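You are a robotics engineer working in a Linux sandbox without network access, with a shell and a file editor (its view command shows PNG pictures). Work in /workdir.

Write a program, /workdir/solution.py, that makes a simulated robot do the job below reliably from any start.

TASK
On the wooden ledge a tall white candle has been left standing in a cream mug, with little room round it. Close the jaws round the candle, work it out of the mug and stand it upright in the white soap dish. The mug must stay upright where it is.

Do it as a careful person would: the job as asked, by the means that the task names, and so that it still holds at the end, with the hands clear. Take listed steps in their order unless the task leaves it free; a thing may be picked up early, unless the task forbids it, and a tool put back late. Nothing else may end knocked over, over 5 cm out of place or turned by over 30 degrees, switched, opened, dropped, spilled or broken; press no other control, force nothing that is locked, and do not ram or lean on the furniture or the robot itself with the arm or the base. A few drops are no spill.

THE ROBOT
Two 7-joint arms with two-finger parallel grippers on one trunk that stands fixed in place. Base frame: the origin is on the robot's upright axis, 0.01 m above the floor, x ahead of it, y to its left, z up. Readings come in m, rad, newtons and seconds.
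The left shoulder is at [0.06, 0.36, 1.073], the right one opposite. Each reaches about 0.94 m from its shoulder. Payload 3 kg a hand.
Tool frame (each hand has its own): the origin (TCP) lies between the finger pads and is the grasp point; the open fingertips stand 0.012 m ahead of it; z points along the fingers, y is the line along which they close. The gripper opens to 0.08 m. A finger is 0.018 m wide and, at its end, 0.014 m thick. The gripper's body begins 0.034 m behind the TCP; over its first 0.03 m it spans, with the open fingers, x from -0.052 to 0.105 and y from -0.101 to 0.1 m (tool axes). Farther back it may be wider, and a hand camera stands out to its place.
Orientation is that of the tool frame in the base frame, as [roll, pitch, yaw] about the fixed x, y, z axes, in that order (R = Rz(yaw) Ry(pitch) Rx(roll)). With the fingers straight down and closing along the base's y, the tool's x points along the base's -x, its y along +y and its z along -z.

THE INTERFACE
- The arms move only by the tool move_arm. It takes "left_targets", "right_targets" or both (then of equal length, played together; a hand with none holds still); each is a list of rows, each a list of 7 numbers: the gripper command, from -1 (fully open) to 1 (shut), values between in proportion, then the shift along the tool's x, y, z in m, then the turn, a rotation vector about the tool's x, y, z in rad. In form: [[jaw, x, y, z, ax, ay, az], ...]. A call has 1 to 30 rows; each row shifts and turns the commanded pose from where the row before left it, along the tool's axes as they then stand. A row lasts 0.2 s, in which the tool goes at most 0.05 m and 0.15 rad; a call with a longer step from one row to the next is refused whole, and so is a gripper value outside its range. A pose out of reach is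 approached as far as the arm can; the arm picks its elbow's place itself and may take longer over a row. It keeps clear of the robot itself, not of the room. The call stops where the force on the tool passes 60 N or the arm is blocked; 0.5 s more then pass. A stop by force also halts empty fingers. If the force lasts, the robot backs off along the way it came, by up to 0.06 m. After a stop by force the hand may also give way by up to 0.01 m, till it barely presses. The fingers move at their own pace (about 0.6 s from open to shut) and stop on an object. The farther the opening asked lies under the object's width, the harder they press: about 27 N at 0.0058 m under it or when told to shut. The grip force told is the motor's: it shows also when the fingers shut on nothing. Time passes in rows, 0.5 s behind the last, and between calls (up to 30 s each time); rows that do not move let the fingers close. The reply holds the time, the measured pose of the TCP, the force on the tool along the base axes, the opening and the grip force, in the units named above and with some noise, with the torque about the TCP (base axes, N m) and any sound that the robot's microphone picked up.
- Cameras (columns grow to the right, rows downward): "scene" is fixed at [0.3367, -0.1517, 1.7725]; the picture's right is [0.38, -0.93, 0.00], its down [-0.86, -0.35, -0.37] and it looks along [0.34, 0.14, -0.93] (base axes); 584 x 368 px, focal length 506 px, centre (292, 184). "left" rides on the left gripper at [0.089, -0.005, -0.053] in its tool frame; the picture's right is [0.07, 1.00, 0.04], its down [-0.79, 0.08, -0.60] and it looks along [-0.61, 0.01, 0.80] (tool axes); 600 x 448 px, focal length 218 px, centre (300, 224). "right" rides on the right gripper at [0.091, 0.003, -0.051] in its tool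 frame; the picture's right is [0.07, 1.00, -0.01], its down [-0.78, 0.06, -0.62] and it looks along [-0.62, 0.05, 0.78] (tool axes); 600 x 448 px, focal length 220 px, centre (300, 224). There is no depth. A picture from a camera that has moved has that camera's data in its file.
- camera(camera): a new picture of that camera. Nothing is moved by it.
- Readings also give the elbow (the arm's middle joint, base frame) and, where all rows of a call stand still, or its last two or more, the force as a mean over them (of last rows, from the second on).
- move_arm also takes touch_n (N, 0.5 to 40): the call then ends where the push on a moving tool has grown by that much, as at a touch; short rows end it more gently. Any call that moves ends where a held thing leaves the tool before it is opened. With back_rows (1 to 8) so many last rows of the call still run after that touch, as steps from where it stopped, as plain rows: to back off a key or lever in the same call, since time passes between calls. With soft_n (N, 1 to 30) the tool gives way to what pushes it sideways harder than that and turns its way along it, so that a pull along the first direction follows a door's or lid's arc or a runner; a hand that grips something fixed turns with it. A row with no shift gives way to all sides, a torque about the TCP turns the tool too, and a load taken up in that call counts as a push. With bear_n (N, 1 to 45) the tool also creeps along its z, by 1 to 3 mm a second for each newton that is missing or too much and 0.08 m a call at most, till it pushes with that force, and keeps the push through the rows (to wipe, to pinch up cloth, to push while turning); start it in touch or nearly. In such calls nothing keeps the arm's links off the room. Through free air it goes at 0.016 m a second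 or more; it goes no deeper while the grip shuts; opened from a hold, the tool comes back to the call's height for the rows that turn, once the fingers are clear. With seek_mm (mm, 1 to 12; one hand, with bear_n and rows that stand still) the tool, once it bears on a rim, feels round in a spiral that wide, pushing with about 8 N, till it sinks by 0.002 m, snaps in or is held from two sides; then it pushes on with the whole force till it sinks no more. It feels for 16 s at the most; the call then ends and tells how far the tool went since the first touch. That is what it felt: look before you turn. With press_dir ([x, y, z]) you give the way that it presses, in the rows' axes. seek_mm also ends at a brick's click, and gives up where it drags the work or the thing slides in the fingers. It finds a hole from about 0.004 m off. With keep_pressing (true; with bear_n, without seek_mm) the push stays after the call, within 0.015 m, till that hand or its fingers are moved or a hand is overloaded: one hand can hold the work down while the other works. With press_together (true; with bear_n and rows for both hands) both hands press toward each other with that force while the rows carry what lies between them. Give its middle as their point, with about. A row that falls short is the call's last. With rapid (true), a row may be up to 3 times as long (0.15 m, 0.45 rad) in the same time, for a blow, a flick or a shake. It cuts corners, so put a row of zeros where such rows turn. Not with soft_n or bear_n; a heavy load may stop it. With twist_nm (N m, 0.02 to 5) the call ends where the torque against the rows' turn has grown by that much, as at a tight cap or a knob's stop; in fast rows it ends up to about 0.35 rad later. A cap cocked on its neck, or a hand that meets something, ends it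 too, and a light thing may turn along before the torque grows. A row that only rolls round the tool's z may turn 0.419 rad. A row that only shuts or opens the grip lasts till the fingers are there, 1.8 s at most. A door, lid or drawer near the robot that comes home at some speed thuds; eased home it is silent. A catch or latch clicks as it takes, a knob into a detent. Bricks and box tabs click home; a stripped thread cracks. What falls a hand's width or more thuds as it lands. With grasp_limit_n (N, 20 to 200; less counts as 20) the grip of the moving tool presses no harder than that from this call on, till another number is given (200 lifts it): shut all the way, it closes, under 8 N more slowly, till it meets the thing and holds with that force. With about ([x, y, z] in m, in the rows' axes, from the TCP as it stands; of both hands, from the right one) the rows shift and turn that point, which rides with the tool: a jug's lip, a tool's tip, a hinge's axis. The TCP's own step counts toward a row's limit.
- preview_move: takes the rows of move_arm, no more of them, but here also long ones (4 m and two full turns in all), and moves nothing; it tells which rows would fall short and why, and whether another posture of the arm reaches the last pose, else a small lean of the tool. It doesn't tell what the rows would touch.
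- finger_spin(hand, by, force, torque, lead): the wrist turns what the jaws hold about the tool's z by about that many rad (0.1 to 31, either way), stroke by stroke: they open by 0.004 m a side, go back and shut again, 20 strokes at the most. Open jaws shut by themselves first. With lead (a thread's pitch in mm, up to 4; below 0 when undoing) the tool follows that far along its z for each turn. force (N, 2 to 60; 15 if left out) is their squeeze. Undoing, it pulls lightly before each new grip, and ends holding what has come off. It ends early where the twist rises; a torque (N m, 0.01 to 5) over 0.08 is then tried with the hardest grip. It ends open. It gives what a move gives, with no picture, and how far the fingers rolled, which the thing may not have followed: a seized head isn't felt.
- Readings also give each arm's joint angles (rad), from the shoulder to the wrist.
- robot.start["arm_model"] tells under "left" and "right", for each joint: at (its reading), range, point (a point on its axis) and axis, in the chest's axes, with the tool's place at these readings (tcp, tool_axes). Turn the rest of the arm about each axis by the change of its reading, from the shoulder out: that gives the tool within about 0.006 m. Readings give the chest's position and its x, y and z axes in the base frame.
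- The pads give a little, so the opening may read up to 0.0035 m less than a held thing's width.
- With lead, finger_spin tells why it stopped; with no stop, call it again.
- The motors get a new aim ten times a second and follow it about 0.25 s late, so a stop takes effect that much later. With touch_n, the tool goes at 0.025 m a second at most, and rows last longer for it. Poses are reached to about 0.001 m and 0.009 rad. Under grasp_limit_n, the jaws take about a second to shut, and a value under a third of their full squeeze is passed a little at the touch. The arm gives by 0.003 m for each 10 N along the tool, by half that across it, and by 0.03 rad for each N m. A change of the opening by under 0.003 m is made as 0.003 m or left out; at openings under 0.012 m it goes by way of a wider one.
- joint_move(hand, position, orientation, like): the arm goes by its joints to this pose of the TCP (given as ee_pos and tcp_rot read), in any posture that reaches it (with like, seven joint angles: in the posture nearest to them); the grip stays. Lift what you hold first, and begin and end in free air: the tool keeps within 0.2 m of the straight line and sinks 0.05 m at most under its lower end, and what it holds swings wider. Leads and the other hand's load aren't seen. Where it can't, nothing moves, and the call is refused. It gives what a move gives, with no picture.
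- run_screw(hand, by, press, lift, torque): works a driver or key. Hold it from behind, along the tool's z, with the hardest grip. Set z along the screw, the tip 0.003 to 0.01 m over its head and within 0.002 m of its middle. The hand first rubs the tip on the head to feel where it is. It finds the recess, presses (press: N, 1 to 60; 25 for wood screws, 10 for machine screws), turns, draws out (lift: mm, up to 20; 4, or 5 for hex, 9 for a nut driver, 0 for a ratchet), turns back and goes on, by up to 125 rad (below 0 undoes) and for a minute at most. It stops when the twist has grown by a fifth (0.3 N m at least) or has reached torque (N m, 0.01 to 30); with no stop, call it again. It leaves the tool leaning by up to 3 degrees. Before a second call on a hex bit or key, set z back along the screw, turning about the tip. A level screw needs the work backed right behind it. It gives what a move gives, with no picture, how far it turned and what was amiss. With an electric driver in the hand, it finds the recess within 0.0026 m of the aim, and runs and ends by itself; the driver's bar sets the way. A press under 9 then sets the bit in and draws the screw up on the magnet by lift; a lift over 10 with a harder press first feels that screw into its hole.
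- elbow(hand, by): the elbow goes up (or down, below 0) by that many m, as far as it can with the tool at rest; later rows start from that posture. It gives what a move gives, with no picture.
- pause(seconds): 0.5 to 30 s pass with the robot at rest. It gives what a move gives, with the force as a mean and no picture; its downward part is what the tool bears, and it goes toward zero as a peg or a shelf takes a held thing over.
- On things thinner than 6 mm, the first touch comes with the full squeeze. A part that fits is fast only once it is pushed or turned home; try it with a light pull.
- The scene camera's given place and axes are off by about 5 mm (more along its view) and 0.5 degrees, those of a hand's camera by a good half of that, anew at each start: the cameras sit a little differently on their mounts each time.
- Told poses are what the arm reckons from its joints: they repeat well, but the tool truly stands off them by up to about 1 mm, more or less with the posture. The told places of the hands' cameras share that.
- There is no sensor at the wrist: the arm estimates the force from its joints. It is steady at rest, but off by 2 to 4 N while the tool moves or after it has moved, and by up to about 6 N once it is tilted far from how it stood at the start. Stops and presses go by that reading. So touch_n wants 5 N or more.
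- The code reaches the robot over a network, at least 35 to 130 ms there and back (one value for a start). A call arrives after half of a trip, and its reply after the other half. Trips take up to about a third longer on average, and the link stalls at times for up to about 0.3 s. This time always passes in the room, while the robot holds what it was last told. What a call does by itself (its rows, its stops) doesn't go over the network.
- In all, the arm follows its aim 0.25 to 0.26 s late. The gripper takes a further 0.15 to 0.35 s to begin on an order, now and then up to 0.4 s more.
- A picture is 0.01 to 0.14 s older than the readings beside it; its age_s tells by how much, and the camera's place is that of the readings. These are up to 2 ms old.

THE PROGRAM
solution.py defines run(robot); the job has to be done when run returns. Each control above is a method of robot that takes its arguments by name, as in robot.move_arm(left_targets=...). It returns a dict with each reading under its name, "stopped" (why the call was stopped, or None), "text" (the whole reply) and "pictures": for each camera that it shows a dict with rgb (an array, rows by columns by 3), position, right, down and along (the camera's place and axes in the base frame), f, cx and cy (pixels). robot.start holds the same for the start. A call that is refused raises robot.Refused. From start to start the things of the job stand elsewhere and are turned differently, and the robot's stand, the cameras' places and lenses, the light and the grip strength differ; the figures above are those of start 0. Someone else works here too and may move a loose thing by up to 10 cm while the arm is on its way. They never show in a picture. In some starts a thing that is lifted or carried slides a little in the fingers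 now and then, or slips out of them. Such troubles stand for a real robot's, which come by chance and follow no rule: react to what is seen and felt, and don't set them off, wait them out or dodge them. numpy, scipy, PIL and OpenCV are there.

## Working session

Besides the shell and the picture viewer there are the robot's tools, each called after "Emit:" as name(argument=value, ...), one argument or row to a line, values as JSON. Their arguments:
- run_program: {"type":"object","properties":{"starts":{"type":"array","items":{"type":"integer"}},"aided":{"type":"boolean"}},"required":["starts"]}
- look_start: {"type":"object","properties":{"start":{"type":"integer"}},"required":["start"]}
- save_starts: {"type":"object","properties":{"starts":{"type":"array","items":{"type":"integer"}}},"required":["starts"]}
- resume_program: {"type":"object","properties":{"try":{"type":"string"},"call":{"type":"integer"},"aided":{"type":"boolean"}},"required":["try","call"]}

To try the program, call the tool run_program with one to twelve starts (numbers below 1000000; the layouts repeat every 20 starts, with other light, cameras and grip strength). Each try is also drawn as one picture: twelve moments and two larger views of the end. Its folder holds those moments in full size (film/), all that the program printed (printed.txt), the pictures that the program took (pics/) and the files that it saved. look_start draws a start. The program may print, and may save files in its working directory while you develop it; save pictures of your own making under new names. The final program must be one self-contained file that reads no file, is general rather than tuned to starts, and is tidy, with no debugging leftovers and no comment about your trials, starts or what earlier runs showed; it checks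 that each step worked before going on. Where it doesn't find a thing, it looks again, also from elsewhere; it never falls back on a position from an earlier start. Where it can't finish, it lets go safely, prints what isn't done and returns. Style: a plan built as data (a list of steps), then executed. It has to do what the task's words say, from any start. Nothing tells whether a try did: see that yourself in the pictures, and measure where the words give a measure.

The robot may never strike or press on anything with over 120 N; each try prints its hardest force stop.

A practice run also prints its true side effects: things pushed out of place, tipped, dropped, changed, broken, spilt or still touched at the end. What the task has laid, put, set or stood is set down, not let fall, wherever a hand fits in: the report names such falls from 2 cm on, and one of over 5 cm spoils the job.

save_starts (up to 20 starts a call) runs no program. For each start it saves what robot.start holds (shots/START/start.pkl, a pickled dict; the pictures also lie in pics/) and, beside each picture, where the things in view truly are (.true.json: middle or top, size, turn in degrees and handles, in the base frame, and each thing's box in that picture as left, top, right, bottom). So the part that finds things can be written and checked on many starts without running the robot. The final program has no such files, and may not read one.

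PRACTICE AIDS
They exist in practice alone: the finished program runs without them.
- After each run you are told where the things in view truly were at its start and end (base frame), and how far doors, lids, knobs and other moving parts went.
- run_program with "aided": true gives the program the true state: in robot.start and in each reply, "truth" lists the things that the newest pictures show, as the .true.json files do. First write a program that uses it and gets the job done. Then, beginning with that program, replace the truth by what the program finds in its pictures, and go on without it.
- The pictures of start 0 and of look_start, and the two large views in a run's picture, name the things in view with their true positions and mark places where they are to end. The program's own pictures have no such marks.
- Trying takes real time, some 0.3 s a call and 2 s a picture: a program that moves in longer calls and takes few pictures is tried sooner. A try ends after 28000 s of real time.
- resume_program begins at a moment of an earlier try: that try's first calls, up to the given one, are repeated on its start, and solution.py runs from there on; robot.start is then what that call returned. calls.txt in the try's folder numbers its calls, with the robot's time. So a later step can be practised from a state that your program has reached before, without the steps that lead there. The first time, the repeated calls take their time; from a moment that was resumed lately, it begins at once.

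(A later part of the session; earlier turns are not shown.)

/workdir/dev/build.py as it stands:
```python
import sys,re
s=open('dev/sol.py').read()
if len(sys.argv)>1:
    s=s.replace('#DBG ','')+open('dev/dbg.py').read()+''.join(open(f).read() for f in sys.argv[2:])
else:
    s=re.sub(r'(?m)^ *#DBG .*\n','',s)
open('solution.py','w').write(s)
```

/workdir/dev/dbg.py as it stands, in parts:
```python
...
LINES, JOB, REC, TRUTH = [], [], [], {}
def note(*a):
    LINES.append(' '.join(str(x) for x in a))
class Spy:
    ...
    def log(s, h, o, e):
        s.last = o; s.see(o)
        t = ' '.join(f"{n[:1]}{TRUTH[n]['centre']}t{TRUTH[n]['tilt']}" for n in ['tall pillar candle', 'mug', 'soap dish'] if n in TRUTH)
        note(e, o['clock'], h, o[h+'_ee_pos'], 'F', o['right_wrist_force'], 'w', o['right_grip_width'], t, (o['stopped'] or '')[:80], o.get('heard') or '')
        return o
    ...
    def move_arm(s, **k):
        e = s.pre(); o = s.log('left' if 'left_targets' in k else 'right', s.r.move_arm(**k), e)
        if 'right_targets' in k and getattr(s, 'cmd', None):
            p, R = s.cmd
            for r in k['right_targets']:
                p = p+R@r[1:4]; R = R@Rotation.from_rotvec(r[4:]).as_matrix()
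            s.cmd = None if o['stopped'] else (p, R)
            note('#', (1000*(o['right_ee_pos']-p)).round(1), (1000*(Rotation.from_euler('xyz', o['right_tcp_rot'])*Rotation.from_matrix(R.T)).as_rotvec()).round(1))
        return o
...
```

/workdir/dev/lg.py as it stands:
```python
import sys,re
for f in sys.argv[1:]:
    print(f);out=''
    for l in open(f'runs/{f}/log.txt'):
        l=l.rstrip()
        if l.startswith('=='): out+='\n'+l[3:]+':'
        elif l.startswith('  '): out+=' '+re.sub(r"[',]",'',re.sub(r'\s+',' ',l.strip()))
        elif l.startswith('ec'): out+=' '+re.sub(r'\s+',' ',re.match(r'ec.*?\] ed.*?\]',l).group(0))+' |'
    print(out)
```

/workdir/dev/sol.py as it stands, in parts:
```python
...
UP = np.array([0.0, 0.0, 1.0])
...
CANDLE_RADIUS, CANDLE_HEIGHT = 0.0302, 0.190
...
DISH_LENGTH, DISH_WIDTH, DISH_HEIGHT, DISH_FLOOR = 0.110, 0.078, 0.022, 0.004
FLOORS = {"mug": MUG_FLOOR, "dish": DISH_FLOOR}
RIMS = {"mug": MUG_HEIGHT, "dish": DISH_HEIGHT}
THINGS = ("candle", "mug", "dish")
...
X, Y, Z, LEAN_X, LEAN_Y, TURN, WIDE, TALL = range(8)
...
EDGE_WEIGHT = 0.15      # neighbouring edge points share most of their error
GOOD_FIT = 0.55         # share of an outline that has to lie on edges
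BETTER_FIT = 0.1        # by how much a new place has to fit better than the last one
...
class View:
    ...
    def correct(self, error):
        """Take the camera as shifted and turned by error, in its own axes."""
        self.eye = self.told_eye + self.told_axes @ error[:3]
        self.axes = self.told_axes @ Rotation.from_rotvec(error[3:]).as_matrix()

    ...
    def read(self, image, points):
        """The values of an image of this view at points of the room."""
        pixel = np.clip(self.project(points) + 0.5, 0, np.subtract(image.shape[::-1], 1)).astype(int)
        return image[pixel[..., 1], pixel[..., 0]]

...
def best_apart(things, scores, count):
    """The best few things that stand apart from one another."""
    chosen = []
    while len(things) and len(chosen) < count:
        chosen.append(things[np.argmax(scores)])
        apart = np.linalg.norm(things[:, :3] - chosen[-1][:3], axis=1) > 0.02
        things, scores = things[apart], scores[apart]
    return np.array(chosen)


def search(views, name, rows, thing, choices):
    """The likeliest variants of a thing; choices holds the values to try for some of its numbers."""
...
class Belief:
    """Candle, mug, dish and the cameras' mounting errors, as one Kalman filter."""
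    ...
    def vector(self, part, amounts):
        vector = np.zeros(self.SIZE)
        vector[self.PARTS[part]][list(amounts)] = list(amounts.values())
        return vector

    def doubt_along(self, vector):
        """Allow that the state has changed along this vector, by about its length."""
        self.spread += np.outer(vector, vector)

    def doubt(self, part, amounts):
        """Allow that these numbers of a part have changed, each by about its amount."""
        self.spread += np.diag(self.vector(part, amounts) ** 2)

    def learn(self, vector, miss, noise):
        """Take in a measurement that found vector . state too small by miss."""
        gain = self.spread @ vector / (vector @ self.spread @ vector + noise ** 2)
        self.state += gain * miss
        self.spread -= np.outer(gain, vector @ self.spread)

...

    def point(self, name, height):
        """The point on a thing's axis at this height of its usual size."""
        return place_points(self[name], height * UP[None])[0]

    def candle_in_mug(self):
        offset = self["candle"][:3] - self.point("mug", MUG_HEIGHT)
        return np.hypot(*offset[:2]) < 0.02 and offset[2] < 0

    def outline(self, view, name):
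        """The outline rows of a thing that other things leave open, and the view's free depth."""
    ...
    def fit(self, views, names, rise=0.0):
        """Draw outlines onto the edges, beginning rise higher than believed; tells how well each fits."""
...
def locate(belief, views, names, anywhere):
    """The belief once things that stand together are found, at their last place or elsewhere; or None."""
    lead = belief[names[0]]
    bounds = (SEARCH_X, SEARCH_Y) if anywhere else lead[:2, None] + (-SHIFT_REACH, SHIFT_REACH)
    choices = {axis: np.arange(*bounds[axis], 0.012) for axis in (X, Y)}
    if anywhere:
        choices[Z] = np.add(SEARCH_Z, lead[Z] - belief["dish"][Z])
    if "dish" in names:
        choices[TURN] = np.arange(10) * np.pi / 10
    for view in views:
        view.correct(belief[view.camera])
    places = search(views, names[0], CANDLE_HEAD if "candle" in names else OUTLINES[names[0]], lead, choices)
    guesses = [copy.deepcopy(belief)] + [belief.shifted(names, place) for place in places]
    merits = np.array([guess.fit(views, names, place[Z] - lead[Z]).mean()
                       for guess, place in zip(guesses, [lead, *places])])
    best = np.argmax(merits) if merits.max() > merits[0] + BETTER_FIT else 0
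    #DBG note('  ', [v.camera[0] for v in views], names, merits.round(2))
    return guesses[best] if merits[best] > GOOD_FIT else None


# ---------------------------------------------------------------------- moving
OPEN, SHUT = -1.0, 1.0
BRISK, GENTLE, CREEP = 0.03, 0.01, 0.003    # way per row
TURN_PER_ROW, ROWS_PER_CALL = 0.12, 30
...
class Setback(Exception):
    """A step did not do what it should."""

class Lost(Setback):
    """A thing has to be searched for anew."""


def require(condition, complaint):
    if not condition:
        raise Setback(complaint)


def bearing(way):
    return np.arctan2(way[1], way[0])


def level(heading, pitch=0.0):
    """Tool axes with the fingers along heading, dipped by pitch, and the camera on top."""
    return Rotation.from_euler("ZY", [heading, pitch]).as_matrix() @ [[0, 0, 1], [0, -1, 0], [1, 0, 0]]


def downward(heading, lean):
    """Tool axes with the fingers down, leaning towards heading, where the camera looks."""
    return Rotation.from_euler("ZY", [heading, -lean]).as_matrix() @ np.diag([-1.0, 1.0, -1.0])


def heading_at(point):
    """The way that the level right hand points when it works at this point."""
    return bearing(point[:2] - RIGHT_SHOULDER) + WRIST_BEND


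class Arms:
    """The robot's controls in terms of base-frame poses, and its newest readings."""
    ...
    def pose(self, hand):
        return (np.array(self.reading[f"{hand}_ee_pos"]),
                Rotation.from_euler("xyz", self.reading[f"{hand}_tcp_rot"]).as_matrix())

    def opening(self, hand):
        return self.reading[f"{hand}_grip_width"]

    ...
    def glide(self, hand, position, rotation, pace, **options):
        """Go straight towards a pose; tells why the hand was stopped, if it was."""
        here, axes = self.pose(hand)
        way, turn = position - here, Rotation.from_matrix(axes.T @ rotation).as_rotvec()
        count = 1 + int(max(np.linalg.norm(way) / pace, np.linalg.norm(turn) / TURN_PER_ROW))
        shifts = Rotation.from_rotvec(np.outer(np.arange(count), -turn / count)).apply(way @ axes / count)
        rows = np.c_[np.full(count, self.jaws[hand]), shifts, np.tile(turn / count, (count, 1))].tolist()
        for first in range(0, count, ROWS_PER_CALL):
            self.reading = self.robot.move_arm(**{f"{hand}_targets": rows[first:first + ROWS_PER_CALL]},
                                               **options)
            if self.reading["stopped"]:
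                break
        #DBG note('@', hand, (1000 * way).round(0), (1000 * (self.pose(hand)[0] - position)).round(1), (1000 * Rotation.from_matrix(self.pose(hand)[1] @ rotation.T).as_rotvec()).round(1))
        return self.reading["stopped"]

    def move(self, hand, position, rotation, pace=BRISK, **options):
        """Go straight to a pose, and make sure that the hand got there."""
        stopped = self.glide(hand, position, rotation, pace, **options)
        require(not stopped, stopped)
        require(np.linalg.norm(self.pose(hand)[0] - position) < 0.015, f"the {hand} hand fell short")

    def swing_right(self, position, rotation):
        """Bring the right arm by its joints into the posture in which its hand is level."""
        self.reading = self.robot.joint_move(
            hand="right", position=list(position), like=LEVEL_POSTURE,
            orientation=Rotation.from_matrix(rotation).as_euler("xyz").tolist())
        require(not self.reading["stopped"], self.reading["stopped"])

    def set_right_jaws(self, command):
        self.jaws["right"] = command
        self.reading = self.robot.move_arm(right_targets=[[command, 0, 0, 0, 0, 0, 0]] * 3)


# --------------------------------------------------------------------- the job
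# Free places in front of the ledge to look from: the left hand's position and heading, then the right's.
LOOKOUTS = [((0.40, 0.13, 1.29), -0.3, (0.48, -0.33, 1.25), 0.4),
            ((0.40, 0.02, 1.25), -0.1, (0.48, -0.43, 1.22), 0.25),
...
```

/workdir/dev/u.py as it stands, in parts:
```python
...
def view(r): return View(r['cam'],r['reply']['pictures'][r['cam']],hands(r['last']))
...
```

```bash
cd /workdir && grep -E '^(#|@ right|==)' runs/008_start11/log.txt | tr -s ' ' | paste -sd' ' | sed 's/ #/\n#/g'; for s in 1 5 4 12 16; do grep -A14 '== set down' runs/008_start$s/log.txt | grep -E '^(#|@ right)' | head -3| tr -s ' ' | paste -sd' '; done; python3 dev/lg.py 008_start5; sed -n '/== lift/,/== grip/p' runs/008_start5/log.txt | grep -v '^[#@]' | head -16| cut -c1-220
```

```text
== prepare @ right [-182. -100. 73.] [ 0. -0.2 -0.1] [-0. -2. 2.2] == survey
# [ 0.5 -0.2 0.4] [ 4.2 -0.9 2.6] @ right [-0. -0. 0.] [ 0.2 -0.3 0.8] [ 1.6 -0.6 5.4] == inspect
# [ 0.2 -0.2 0.1] [ 0.8 0.5 -3.3] @ right [ 81. 38. -72.] [-0.3 -0.5 -0.5] [-3.3 1.3 -5.9]
# [0.1 0.4 0.5] [-1.5 3.5 -1.8] @ right [ 62. 35. -111.] [-0.2 0.7 0.4] [-2.3 3. 1.5]
# [-0. 0.3 -0.5] [-2.6 3.8 -2.8] @ right [-52. -29. 0.] [-0. -0.1 -1.2] [-1.1 0.4 -1. ] == reach
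# [ 0.4 0.1 -0.1] [-2.8 3.8 -2.6] @ right [ 69. 331. 81.] [-0.8 -0.3 1.5] [-0.2 -0.1 0.2]
# [0. 0.2 0.2] [ 0.8 2.6 -3.8] @ right [ 45. 61. -72.] [-0.2 0.5 0.6] [ 3.6 -1.2 -1.2]
# [-0.6 -1.3 -0.8] [ 2.6 2.9 -5.8] @ right [35. 48. -1.] [-0.9 -1.4 -0.9] [ 1.8 0.3 -2. ] == grip
# [-0.5 -0.8 -0.3] [-2.1 -3.6 3. ] == lift
# [ 0. -0.7 0.2] [-2.4 -2.3 2.5] @ right [ 1. -0. 70.] [ 0.8 -0.1 0.4] [-0.4 1.3 -0.6]
# [-0.1 -0.4 -0.3] [-2.3 -0.6 4.1] @ right [-1. 0. 54.] [ 0. 0.1 -0.4] [0.2 1.7 1.6] == carry
# [-0.6 -0.3 -0.7] [-3.9 0.6 3.3] @ right [ -3. -76. 0.] [-0.9 0.2 -0.6] [-1.7 1.2 -0.7]
# [ 0.5 -0.7 -0.9] [-3.1 -0.8 -0.1] @ right [ -8. -290. -78.] [ 0.2 -0. -1.3] [ 0.8 -1.4 -3.5] == set down
# [ 0.6 -0.7 -1. ] [-0.1 2.5 -4.5] @ right [ 0. -0. -20.] [ 0.3 -0.3 -0.5] [ 3.2 3.3 -4.4]
# [ 1.6 -0. 9. ] [ 0.6 -0.4 -1. ] @ right [ -2. -0. -37.] [ 1.1 0.7 10. ] [ 0.7 -2.9 3.5] == release @ right [-79. -44. -1.] [ 0.5 1.2 -0.2] [-0.3 -0.1 -0. ] == verify @ right [-54. -30. 55.] [-0.8 -0.4 0.8] [ 0.2 -0. 2.6]
# [-0.5 -0.3 -1.1] [-5.7 1.3 1.3] @ right [ 0. 1. -23.] [ 0. -0.2 -0.5] [-2.5 2.4 0.2] # [ 0.4 -0.1 9.5] [-4.2 1.6 1.8]
@ right [ 1. 0. -18.] [ 0.3 0.3 -0. ] [-1.7 0.3 0.2] @ right [ -0. -0. -34.] [ 0.3 0.7 10.2] [ 0. -0.1 0.2] @ right [-68. -58. 0.] [-1.3 -0.1 -0.8] [-0.2 -0.3 0. ]
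# [-0.2 0. 1. ] [-0.3 -2.6 -2. ] @ right [ 1. -1. -22.] [ 0. -0.7 0.1] [-0.7 -0.3 -2.6] # [ 0.3 0.7 10.9] [-1.1 -2.6 -5.5]
# [-0.5 -0. -0.5] [-1.3 4.7 -1.8] @ right [ 0. -1. -22.] [ 0.6 0.1 -0.3] [ 0.7 1.9 -1.6] # [-0.1 0. 9.4] [-1.2 4. -4.4]
# [ 0.3 0.5 -0.6] [2.9 2.1 4.3] @ right [ 0. -0. -22.] [0.5 0.5 0.1] [ 1.1 -0.8 2. ] # [1. 1.1 9.1] [ 4.3 -2.8 -0.7]
008_start5

prepare:
survey: [s l r] [dish] [0. 0.92 0.59 0.39] [s l r] [candle mug] [0. 0.84 0.35 0.27]
inspect: ec[-1.6 2.1 -1.7] ed[-1.8 2.3 -2.2] | [r] [dish] [0.97 0.97 0.4 0.44] ec[-1.5 1.6 -1.7] ed[-1.7 1.9 -2. ] | [r] [dish] [0.93 0.93 0.44 0.33] ec[-1.2 1.8 -1.2] ed[-1.2 1.9 -1.6] |
reach: [r] [candle mug] [0.83 0.86 0.4 0.54] ec[-1.4 1.5 -0.5] ed[-1.4 1.9 -1. ] | [r] [candle mug] [0.86 0.87 0.49 0.43] ec[-1.9 1.3 -0.2] ed[-1.9 1.9 -0.6] | [r] [candle] [0.95 0.95 0.24 0.32]
grip: ec[-1.8 1.2 -0.3] ed[-1.8 1.8 -0.7] |
lift: hold 0.9 0.0035
reach: hold 0.9 0.0034 ec[-0.4 0.5 -0.4] ed[-0.6 0.8 -1. ] | hold 0.92 0.0038 seat -0.3 ec[-0.5 0.4 -0.5] ed[-0.6 0.8 -1. ] | [r] [candle mug] [0.75 0.75 0.57 0.41] ec[-2. -2.3 1.7] ed[-0.6 0.7 -1.1] | [r] [candle mug] [0.83 0.86 0.48 0.28] ec[-0.3 0.2 -0. ] ed[-0.4 0.8 -1.3] | [r] [candle] [0.95 0.95 0.3 0.29]
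grip: ec[-0.2 0.5 -0.3] ed[-0.3 0.9 -1.4] |
lift: hold 0.94 0.0399 [l] [mug] [0.79 0.79 0. 0.25] ec[0.2 0.4 0.1] ed[-0.3 0.9 -1.4] | hold 0.96 0.0404
carry: hold 0.96 0.0403 ec[-0.2 0.7 -0. ] ed[-0.3 0.9 -1.4] | hold 0.95 0.0401 ec[0.3 0. 0. ] ed[-0.3 0.9 -1.4] | hold 0.91 0.0358 ec[ 0.1 0.7 -0.5] ed[-0.3 0.9 -1.4] | [l] [dish] [0.94 0.95 0.51 0.1 ]
set down: ec[ 0.1 0.8 -0.5] ed[-0.2 0.9 -1.4] | hold 0.96 0.0359 ec[ 0. 0.1 -1.4] ed[-0.2 0.9 -1.4] | hold 0.96 0.0351 seat 0.3 [l] [dish] [0.9 0.9 0.3 0.59]
release: ec[-0. 0.6 -0.7] ed[-0.2 0.9 -1.4] |
verify: [r l] [candle] [0.83 0.83 0.32 0.18] [r l] [mug] [0.82 0.82 0.14 0.17] [r l] [dish] [0.92 0.92 0.63 0.23] end [-0.2 0.6 -0.1] [ 0.001 -0. ] ec[-0.2 0.5 -1.2] ed[-0.1 0.9 -1.6] |
== lift
 27.9 right [0.7046, 0.0916, 1.1503] F [0.7, 4.2, -2.6] w 0.0552 t[0.708, 0.095, 1.065]t0 m[0.711, 0.111, 0.98]t0 s[0.712, -0.065, 0.946]t0  
   hold 0.9 0.0035
== reach
   hold 0.9 0.0034
ec[-0.4  0.5 -0.4] ed[-0.6  0.8 -1. ] 31.4 right [0.7045, 0.0924, 1.1159] F [0.6, 3.8, 2.4] w 0.0552 t[0.708, 0.096, 1.031]t0 m[0.711, 0.111, 0.98]t0 s[0.712, -0.065, 0.946]t0 stopped in row 14 (right hand): the force on
   hold 0.92 0.0038
   seat -0.3
ec[-0.5  0.4 -0.5] ed[-0.6  0.8 -1. ] 33.1 right [0.7045, 0.0924, 1.1159] F [0.6, 3.7, 2.2] w 0.0801 t[0.708, 0.096, 1.031]t0 m[0.711, 0.111, 0.98]t0 s[0.712, -0.065, 0.946]t0  
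 34.6 right [0.6474, 0.0224, 1.1157] F [0.3, 5.7, -0.1] w 0.0801 t[0.708, 0.096, 1.031]t0 m[0.711, 0.111, 0.98]t0 s[0.712, -0.065, 0.946]t0  
 35.6 right [0.6201, -0.0131, 1.15] F [0.3, 4.9, -0.4] w 0.0801 t[0.708, 0.096, 1.031]t0 m[0.711, 0.111, 0.98]t0 s[0.712, -0.065, 0.946]t0  
   ['r'] ['candle', 'mug'] [0.75 0.75 0.57 0.41]
ec[-2.  -2.3  1.7] ed[-0.6  0.7 -1.1] 37.1 right [0.6646, 0.0422, 1.0804] F [-0.9, 4.8, -0.7] w 0.0801 t[0.708, 0.096, 1.031]t0 m[0.711, 0.111, 0.98]t0 s[0.712, -0.065, 0.946]t0  
   ['r'] ['candle', 'mug'] [0.83 0.86 0.48 0.28]
ec[-0.3  0.2 -0. ] ed[-0.4  0.8 -1.3] 40.3 right [0.7049, 0.0922, 1.0802] F [-0.8, 3.3, -2.1] w 0.0801 t[0.708, 0.096, 1.031]t0 m[0.711, 0.111, 0.98]t0 s[0.712, -0.065, 0.946]t0  
   ['r'] ['candle'] [0.95 0.95 0.3  0.29]
```

```bash
cd /workdir && python3 - <<'E'
s=open('dev/sol.py').read()
def rep(a,b):
    global s
    assert s.count(a)>=1,a
    s=s.replace(a,b)
rep('''        apart = np.linalg.norm(things[:, :3] - chosen[-1][:3], axis=1) > 0.02
''','''        change = things - chosen[-1]
        apart = (np.linalg.norm(change[:, :3], axis=1) > 0.02) | (abs(np.sin(change[:, TURN])) > 0.5)
''')
rep('''    merits = np.array([guess.fit(views, names, place[Z] - lead[Z]).mean()
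''','''    merits = np.array([guess.fit(views, names, place[Z] - lead[Z]).min()
''')
rep('GOOD_FIT = 0.55 ','GOOD_FIT = 0.5  ')
rep('''class Lost(Setback):
    """A thing has to be searched for anew."""


''','')
rep('''        #DBG note('@', hand, (1000 * way).round(0), (1000 * (self.pose(hand)[0] - position)).round(1), (1000 * Rotation.from_matrix(self.pose(hand)[1] @ rotation.T).as_rotvec()).round(1))
''','')
s=s[:s.index('\n\n# --------------------------------------------------------------------- the job')]+'''
    def rest(self):
        self.reading = self.robot.pause(seconds=0.5)


# --------------------------------------------------------------------- the job
# Free places in front of the ledge to look from: position and heading of the left hand, then of the right.
LOOKOUTS = [((0.40, 0.13, 1.29), -0.3, (0.48, -0.33, 1.25), 0.4),
            ((0.40, 0.02, 1.25), -0.1, (0.48, -0.43, 1.22), 0.25),
            ((0.38, 0.17, 1.33), -0.5, (0.48, -0.24, 1.22), 0.6)]
LOOKOUT_TILT = 0.35
# From where the left hand watches the dish: how far to its side, and how high above it.
WATCH_POSTS = [(0.35, 0.24), (0.30, 0.30), (0.42, 0.30)]
WATCH_X, WATCH_Y_LIMIT, WATCH_TILT = 0.41, 0.17, 0.45
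# From where the right hand looks at a point: how far short of it, how high above it, and its pitch.
DISH_STANDOFFS = [(0.17, 0.23, 0.35), (0.10, 0.12, 0.0), (0.16, 0.21, 0.0)]
CANDLE_STANDOFFS = [(0.15, 0.09, 0.0), (0.105, 0.04, 0.0), (0.065, 0.0, 0.0)]
FINAL_STANDOFFS = [(0.17, 0.05, 0.0), (0.18, 0.11, 0.2)]
# Shifts across the dish to try, one after the other, when the candle's foot meets the rim.
NUDGES = [0.0, 0.0, 0.004, -0.004]

GRIP_OVER_RIM = 0.055   # keeps the body of the hand above the mug
GRIP_SHORT = 0.005      # keeps the candle off the palm
SHORTEST_HOLD = 0.025   # least length of candle above the grip to carry it away with
LIFT_STAGE = 0.07
CLEARANCE = 0.03        # of the candle's foot over the mug's rim while it is carried
HOVER = 0.008           # of the foot over the dish's rim at the last look before setting down
SEATED = 0.003          # how near to a floor the foot has to be to stand on it
MOVED = 0.006           # a thing found this far from its last place has been moved
TOUCH_FORCE, PULL_FORCE = 8, 15


class Job:
    """The steps of the job, and what is known while it goes on."""

    def __init__(self, robot):
        self.arms, self.belief = Arms(robot), Belief()
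        self.lookouts, self.watch_posts = itertools.cycle(LOOKOUTS), itertools.cycle(WATCH_POSTS)
        self.final_standoffs, self.nudges = itertools.cycle(FINAL_STANDOFFS), itertools.cycle(NUDGES)
        self.held_at = None     # while the candle is held: the hand's pose that the belief refers to
        self.taken_from = None  # until the candle is carried away: where its foot stood

    def look(self, *cameras):
        """New pictures; for each, the arm stands a little differently off its told pose."""
        for camera in cameras:
            self.belief.doubt(camera, dict(enumerate([0.0004] * 3 + [0.001] * 3)))
        return self.arms.look(*cameras)

    def find(self, views, *groups, anywhere=False):
        """Update the belief by the first of these groups of things that shows; tells if it has moved."""
        for names in groups:
            found = locate(self.belief, views, names, anywhere)
            if found:
                shift, self.belief = found[names[0]] - self.belief[names[0]], found
                return np.hypot(shift[X], shift[Y]) > MOVED
        raise Setback(f"the {groups[0][0]} is not to be seen")

    def rim(self, holder):
        return self.belief.point(holder, RIMS[holder])

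    def floor(self, holder):
        return self.belief.point(holder, FLOORS[holder])

    def grip_point(self):
        candle = self.belief["candle"]
        return self.belief.point("candle", (self.rim("mug")[2] + GRIP_OVER_RIM - candle[Z]) / candle[TALL])

    def holding(self):
        width = 2 * CANDLE_RADIUS * self.belief["candle"][WIDE]
        return self.arms.jaws["right"] == SHUT and abs(self.arms.opening("right") - width) < 0.007

    def stand_off(self, point, short, above, pitch, **options):
        """Point the right hand at a point from some way off."""
        heading = heading_at(point)
        self.arms.move("right", point - short * level(heading)[:, 2] + above * UP,
                       level(heading, pitch), **options)

    def check_hold(self):
        """Measure how the candle sits in the jaws now; tells how much of it stands above them."""
        require(self.holding(), "the candle has slipped out of the jaws")
        (before, axes), (position, rotation) = self.held_at, self.arms.pose("right")
        self.held_at, turn = (position, rotation), rotation @ axes.T
        self.belief.carry(turn, position - turn @ before)
        self.belief.doubt_hold(position, rotation)
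        for camera in ("right", "left"):
            found = locate_held(self.belief, self.look(camera)[0])
            if found:
                self.belief = found
                return found.point("candle", CANDLE_HEIGHT)[2] - position[2]
        raise Setback("the candle does not show clearly in the jaws")

    def check_dish(self):
        views = self.look("left")
        self.belief.fit(views, ["candle"])
        require(not self.find(views, ["dish"]), "the dish has been moved")

    def pose_for(self, foot):
        """The pose of the right hand that has the held candle upright, with its foot here."""
        (position, rotation), candle = self.held_at, self.belief["candle"]
        turn = (Rotation.from_rotvec((heading_at(foot) - bearing(rotation[:, 2])) * UP)
                * Rotation.from_rotvec([candle[LEAN_Y], -candle[LEAN_X], 0.0])).as_matrix()
        return foot + turn @ (position - candle[:3]), turn @ rotation

    def bring_over(self, holder):
        """Raise the candle's foot well above the mug's rim, then carry it level to above a holder."""
        for name in ("candle", holder):
            foot = np.array([*self.belief[name][:2], self.rim("mug")[2] + CLEARANCE])
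            if np.linalg.norm(foot - self.belief["candle"][:3]) > SEATED:
                self.arms.move("right", *self.pose_for(foot), STEADY)
                self.check_hold()

    def lower_onto(self, floor):
        """Lower the candle until it touches, and make sure that it is this floor that it stands on."""
        self.arms.glide("right", *self.pose_for(floor - 3 * SEATED * UP), CREEP, touch_n=TOUCH_FORCE)
        self.check_hold()
        #DBG note('   seat', round(1000 * (self.belief["candle"][Z] - floor[2]), 1))
        require(abs(self.belief["candle"][Z] - floor[2]) < SEATED, "its foot stopped at the wrong height")

    def prepare(self):
        left, _, right, heading = LOOKOUTS[0]
        self.arms.move("left", left, self.arms.pose("left")[1])
        self.arms.move("right", np.add(right, (-0.04, 0.0, 0.04)), self.arms.pose("right")[1])
        self.arms.swing_right(right, level(heading, LOOKOUT_TILT))

    def survey(self):
        left, left_heading, right, right_heading = next(self.lookouts)
        self.arms.move("right", right, level(right_heading, LOOKOUT_TILT))
        self.arms.move("left", left, downward(left_heading, LOOKOUT_TILT))
        self.belief = Belief()
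        views = self.look("scene", "left", "right")
        self.find(views, ["dish"], anywhere=True)
        self.find(views, ["candle", "mug"], ["candle"], anywhere=True)
        if not self.belief.candle_in_mug():
            self.find(views, ["mug"], anywhere=True)

    def inspect(self):
        for standoff in DISH_STANDOFFS:
            self.stand_off(self.rim("dish"), *standoff)
            self.find(self.look("right"), ["dish"])

    def reach(self):
        group = ["candle", "mug"] if self.belief.candle_in_mug() else ["candle"]
        for standoff in CANDLE_STANDOFFS:
            self.stand_off(self.grip_point(), *standoff)
            require(not self.find(self.look("right"), group), "the candle has been moved")
        self.stand_off(self.grip_point(), GRIP_SHORT, 0.0, 0.0, touch_n=TOUCH_FORCE)
        require(not self.find(self.look("right"), ["candle"]), "the candle is not between the jaws")

    def grip(self):
        self.arms.set_right_jaws(SHUT)
        require(self.holding(), "the jaws did not close on the candle")
        self.held_at = self.arms.pose("right")
        self.belief.clamp(*self.held_at)
        self.taken_from = self.belief["candle"][:3].copy()

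    def lift(self):
        clear = self.rim("mug")[2] + CLEARANCE
        while self.belief["candle"][Z] < clear - CLEARANCE / 3:
            foot = np.array([*self.taken_from[:2], min(self.belief["candle"][Z] + LIFT_STAGE, clear)])
            self.arms.move("right", *self.pose_for(foot), touch_n=PULL_FORCE)
            require(self.check_hold() > SHORTEST_HOLD, "the candle has slid too far in the jaws")
            if self.belief.candle_in_mug():
                require(not self.find(self.look("left"), ["mug"]), "the mug comes along with the candle")
        self.taken_from = None

    def carry(self):
        self.bring_over("dish")
        dish, (aside, above) = self.floor("dish"), next(self.watch_posts)
        post = np.array([WATCH_X, min(dish[1] + aside, WATCH_Y_LIMIT), dish[2] + above])
        self.arms.move("left", post, downward(bearing(dish - post), WATCH_TILT))
        self.check_hold()
        self.check_dish()

    def set_down(self):
        turn = self.belief["dish"][TURN]
        nudge = next(self.nudges) * np.array([-np.sin(turn), np.cos(turn), 0.0])
        self.arms.move("right", *self.pose_for(self.rim("dish") + nudge + HOVER * UP), touch_n=TOUCH_FORCE)
        self.check_hold()
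        self.check_dish()
        self.lower_onto(self.floor("dish") + nudge)

    def release(self):
        """Open the jaws, and draw them back if they are near the candle."""
        if self.arms.jaws["right"] == SHUT:
            self.belief.doubt("candle", {X: 0.002, Y: 0.002, Z: 0.001, LEAN_X: 0.02, LEAN_Y: 0.02})
        self.arms.set_right_jaws(OPEN)
        require(self.arms.opening("right") > 0.075, "the jaws did not open")
        position, rotation = self.arms.pose("right")
        if np.linalg.norm(position[:2] - self.belief["candle"][:2]) < 0.1:
            self.arms.move("right", position - 0.09 * rotation[:, 2], rotation, STEADY)

    def verify(self):
        self.stand_off(self.grip_point(), *next(self.final_standoffs))
        views = self.look("right", "left")
        for name in THINGS:
            self.find(views, [name])
        candle = self.belief["candle"]
        offset = candle[:3] - self.floor("dish")
        #DBG note('   end', (1000 * offset).round(1), candle[LEAN_X:TURN].round(3))
        require(np.hypot(*offset[:2]) < DISH_LENGTH / 2 - CANDLE_RADIUS, "the candle is not in the dish")
        require(np.hypot(*candle[LEAN_X:TURN]) < 0.04 and offset[2] < 2 * SEATED, "the candle does not stand flat")

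    def recover(self, holds):
        """Get ready for a step after a setback; if it wants a free hand, stand the candle back first."""
        if self.holding():
            self.check_hold()
            if holds:
                return
            if self.taken_from is None:
                self.arms.move("left", LOOKOUTS[0][0], downward(LOOKOUTS[0][1], LOOKOUT_TILT))
                self.find(self.look("left"), ["mug"])
                self.bring_over("mug")
            floor, self.taken_from = self.floor("mug") if self.taken_from is None else self.taken_from, None
            self.lower_onto(floor)
        self.release()

    def put_back(self):
        self.recover(holds=False)

    def put_down(self):
        """Lower a candle that is still held straight down, until something bears it."""
        if self.holding():
            position, rotation = self.arms.pose("right")
            self.arms.glide("right", position - CANDLE_HEIGHT * UP, rotation, STEADY, touch_n=TOUCH_FORCE)


# -------------------------------------------------------------------- the plan
# holds: the step begins with the candle in the jaws. retry: the steps to go on from after its setbacks, in turn.
Step = namedtuple("Step", "action goal holds retry")
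PLAN = [
    Step(Job.prepare, "draw the hands back and level the right one", False, [Job.prepare]),
    Step(Job.survey, "find the candle, the mug and the soap dish", False, [Job.survey]),
    Step(Job.inspect, "measure the dish from close by", False, [Job.survey]),
    Step(Job.reach, "bring the open jaws round the candle", False, [Job.reach, Job.survey]),
    Step(Job.grip, "close the jaws on the candle", False, [Job.reach, Job.survey]),
    Step(Job.lift, "work the candle out of the mug", True, [Job.reach, Job.reach, Job.survey]),
    Step(Job.carry, "carry the candle over the dish", True, [Job.carry] * 3 + [Job.survey]),
    Step(Job.set_down, "stand the candle in the dish", True, [Job.carry] * 3 + [Job.survey]),
    Step(Job.release, "let go and draw the hand clear", False, [Job.release]),
    Step(Job.verify, "see that candle and mug stand upright", False, [Job.verify, Job.survey]),
]
WAY_OUT = [
    Step(Job.put_back, "stand the candle back in the mug", True, []),
    Step(Job.put_down, "set the candle down where it is", True, []),
    Step(Job.release, "let go and draw the hand clear", False, []),
]
SETBACK_LIMIT = 16


def attempt(robot, job, step, after_setback=False):
    """Do one step; tells whether it worked."""
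    #DBG note('==', step.action.__name__); JOB[:] = [job]; hook(job, step.action.__name__)
    try:
        if after_setback:
            job.recover(step.holds)
        step.action(job)
        return True
    except (Setback, robot.Refused) as trouble:
        print(f"Could not {step.goal}: {trouble}.")
        #DBG note('   !!', str(trouble)[:60])
        job.arms.rest()
        return False


def run(robot):
    job, actions = Job(robot), [step.action for step in PLAN]
    index, setbacks, worked = 0, Counter(), True
    while index < len(PLAN) and sum(setbacks.values()) < SETBACK_LIMIT:
        step = PLAN[index]
        worked = attempt(robot, job, step, after_setback=not worked)
        if worked:
            index += 1
        else:
            lost = step.holds and not job.holding()
            retry = Job.survey if lost else step.retry[setbacks[index] % len(step.retry)]
            setbacks[index] += 1
            index = actions.index(retry)
    if index == len(PLAN):
        print("The candle stands upright in the soap dish.")
        return
    for step in WAY_OUT:
        attempt(robot, job, step)
    print("The job is not finished. Not done: " + "; ".join(step.goal for step in PLAN[index:]) + ".")
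'''
rep('BRISK, GENTLE, CREEP = 0.03, 0.01, 0.003','BRISK, STEADY, CREEP = 0.03, 0.02, 0.003')
rep('''    def point(self, name, height):''','''    def clamp(self, position, rotation):
        """The jaws of a hand at this pose have drawn the candle's axis into the plane between them."""
        self.doubt("mug", {X: 0.001, Y: 0.001})
        self.doubt("candle", {X: 0.002, Y: 0.002, LEAN_X: 0.005, LEAN_Y: 0.005})
        x, y, _ = across = rotation[:, 1]
        for height in (0.0, CANDLE_HEIGHT):
            self.learn(self.vector("candle", {X: x, Y: y, LEAN_X: height * x, LEAN_Y: height * y}),
                       (position - self.point("candle", height)) @ across, 0.0003)

    def doubt_hold(self, position, rotation):
        """Allow that the candle has slid down, crept along the fingers, and swung between the pads."""
        (x, y), below = rotation[:2, 2], position[2] - self["candle"][Z]
        self.doubt("candle", {Z: 0.005})
        self.doubt_along(0.001 * self.vector("candle", {X: x, Y: y}))
        self.doubt_along(0.01 * self.vector("candle", {X: -below * x, Y: -below * y, LEAN_X: x, LEAN_Y: y}))

    def point(self, name, height):''')
rep('''

# ---------------------------------------------------------------------- moving''','''

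def locate_held(belief, view):
    """The belief once it is found how far the candle has slid in the jaws; or None."""
    guess = copy.deepcopy(belief)
    view.correct(guess[view.camera])
    candle, rows = guess["candle"], guess.outline(view, "candle")[0]
    candle[Z] = search([view], "candle", rows, candle, {Z: candle[Z] + np.arange(-0.06, 0.02, 0.004)})[0, Z]
    merit = guess.fit([view], ["candle"])[0]
    #DBG note('   hold', view.camera[0], round(merit, 2), round(1000 * (guess["candle"][Z] - belief["candle"][Z]), 1))
    return guess if merit > GOOD_FIT else None


# ---------------------------------------------------------------------- moving''')
open('dev/sol.py','w').write(s)
d=open('dev/dbg.py').read()
d=d.replace("            note('#',","            0 and note('#',").replace("def note(*a):","def hook(job, name): pass\ndef note(*a):")
open('dev/dbg.py','w').write(d)
E
python3 dev/build.py dbg && python3 -c "import solution"
cat > dev/st.py <<'E'
import sys,re,glob,numpy as np,collections
M=collections.defaultdict(list)
for f in sorted(sum([glob.glob(f'runs/{p}*/log.txt') for p in sys.argv[1:]],[])):
    n=f.split('/')[1];L=open(f).read().splitlines();seat=[];slides=[];bad=[];rel=[];last=None;first=None
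    for l in L:
        if l.startswith('=='):tag=l[3:]
        m=re.match(r"\s+(\[.*?\]) (\[.*?\]) \[(.*)\]",l)
        if m:
            v=np.array(m.group(3).split(),float);best=v.max() if v.max()>v[0]+.1 else v[0]
            M[tag+' '+re.sub("[' ]",'',m.group(1)+m.group(2))].append((best,n))
        if l.startswith('   hold'):
            a=l.split();M['hold '+a[1]].append((float(a[2]),n))
            if abs(float(a[3]))>2:slides.append(tag[0]+a[3])
        if l.startswith('   seat'):seat.append(float(l.split()[1]))
        if l.startswith('   !!'):bad.append(tag+':'+l[6:36])
        m=re.search(r"t\[(.*?)\]t(\d+) m\[(.*?)\]t(\d+) s\[(.*?)\]",l)
        if m:
            last=[np.array(eval(m.group(i))) for i in(1,3,5)]+[m.group(2),m.group(4)];first=first or last
        m=re.match(r"ec\[(.*?)\] ed\[(.*?)\]",l)
        if m and tag=='set_down':rel=np.array(m.group(1).split(),float)-np.array(m.group(2).split(),float)
    print(n,'seat',seat,'rel',np.round(rel,1),*(['off',((last[0]-last[2])[:2]*1000).round(),'mug',round(1000*np.linalg.norm(last[1]-first[1])),'dish',round(1000*np.linalg.norm(last[2]-first[2])),'t',last[3],last[4]] if last else []),*slides,*bad)
for k,v in M.items():print(k,len(v),'med',np.median([a for a,_ in v]).round(2),'min',*[f'{a}@{n}' for a,n in sorted(v)[:2]])
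E
```

```text
(no output)
```

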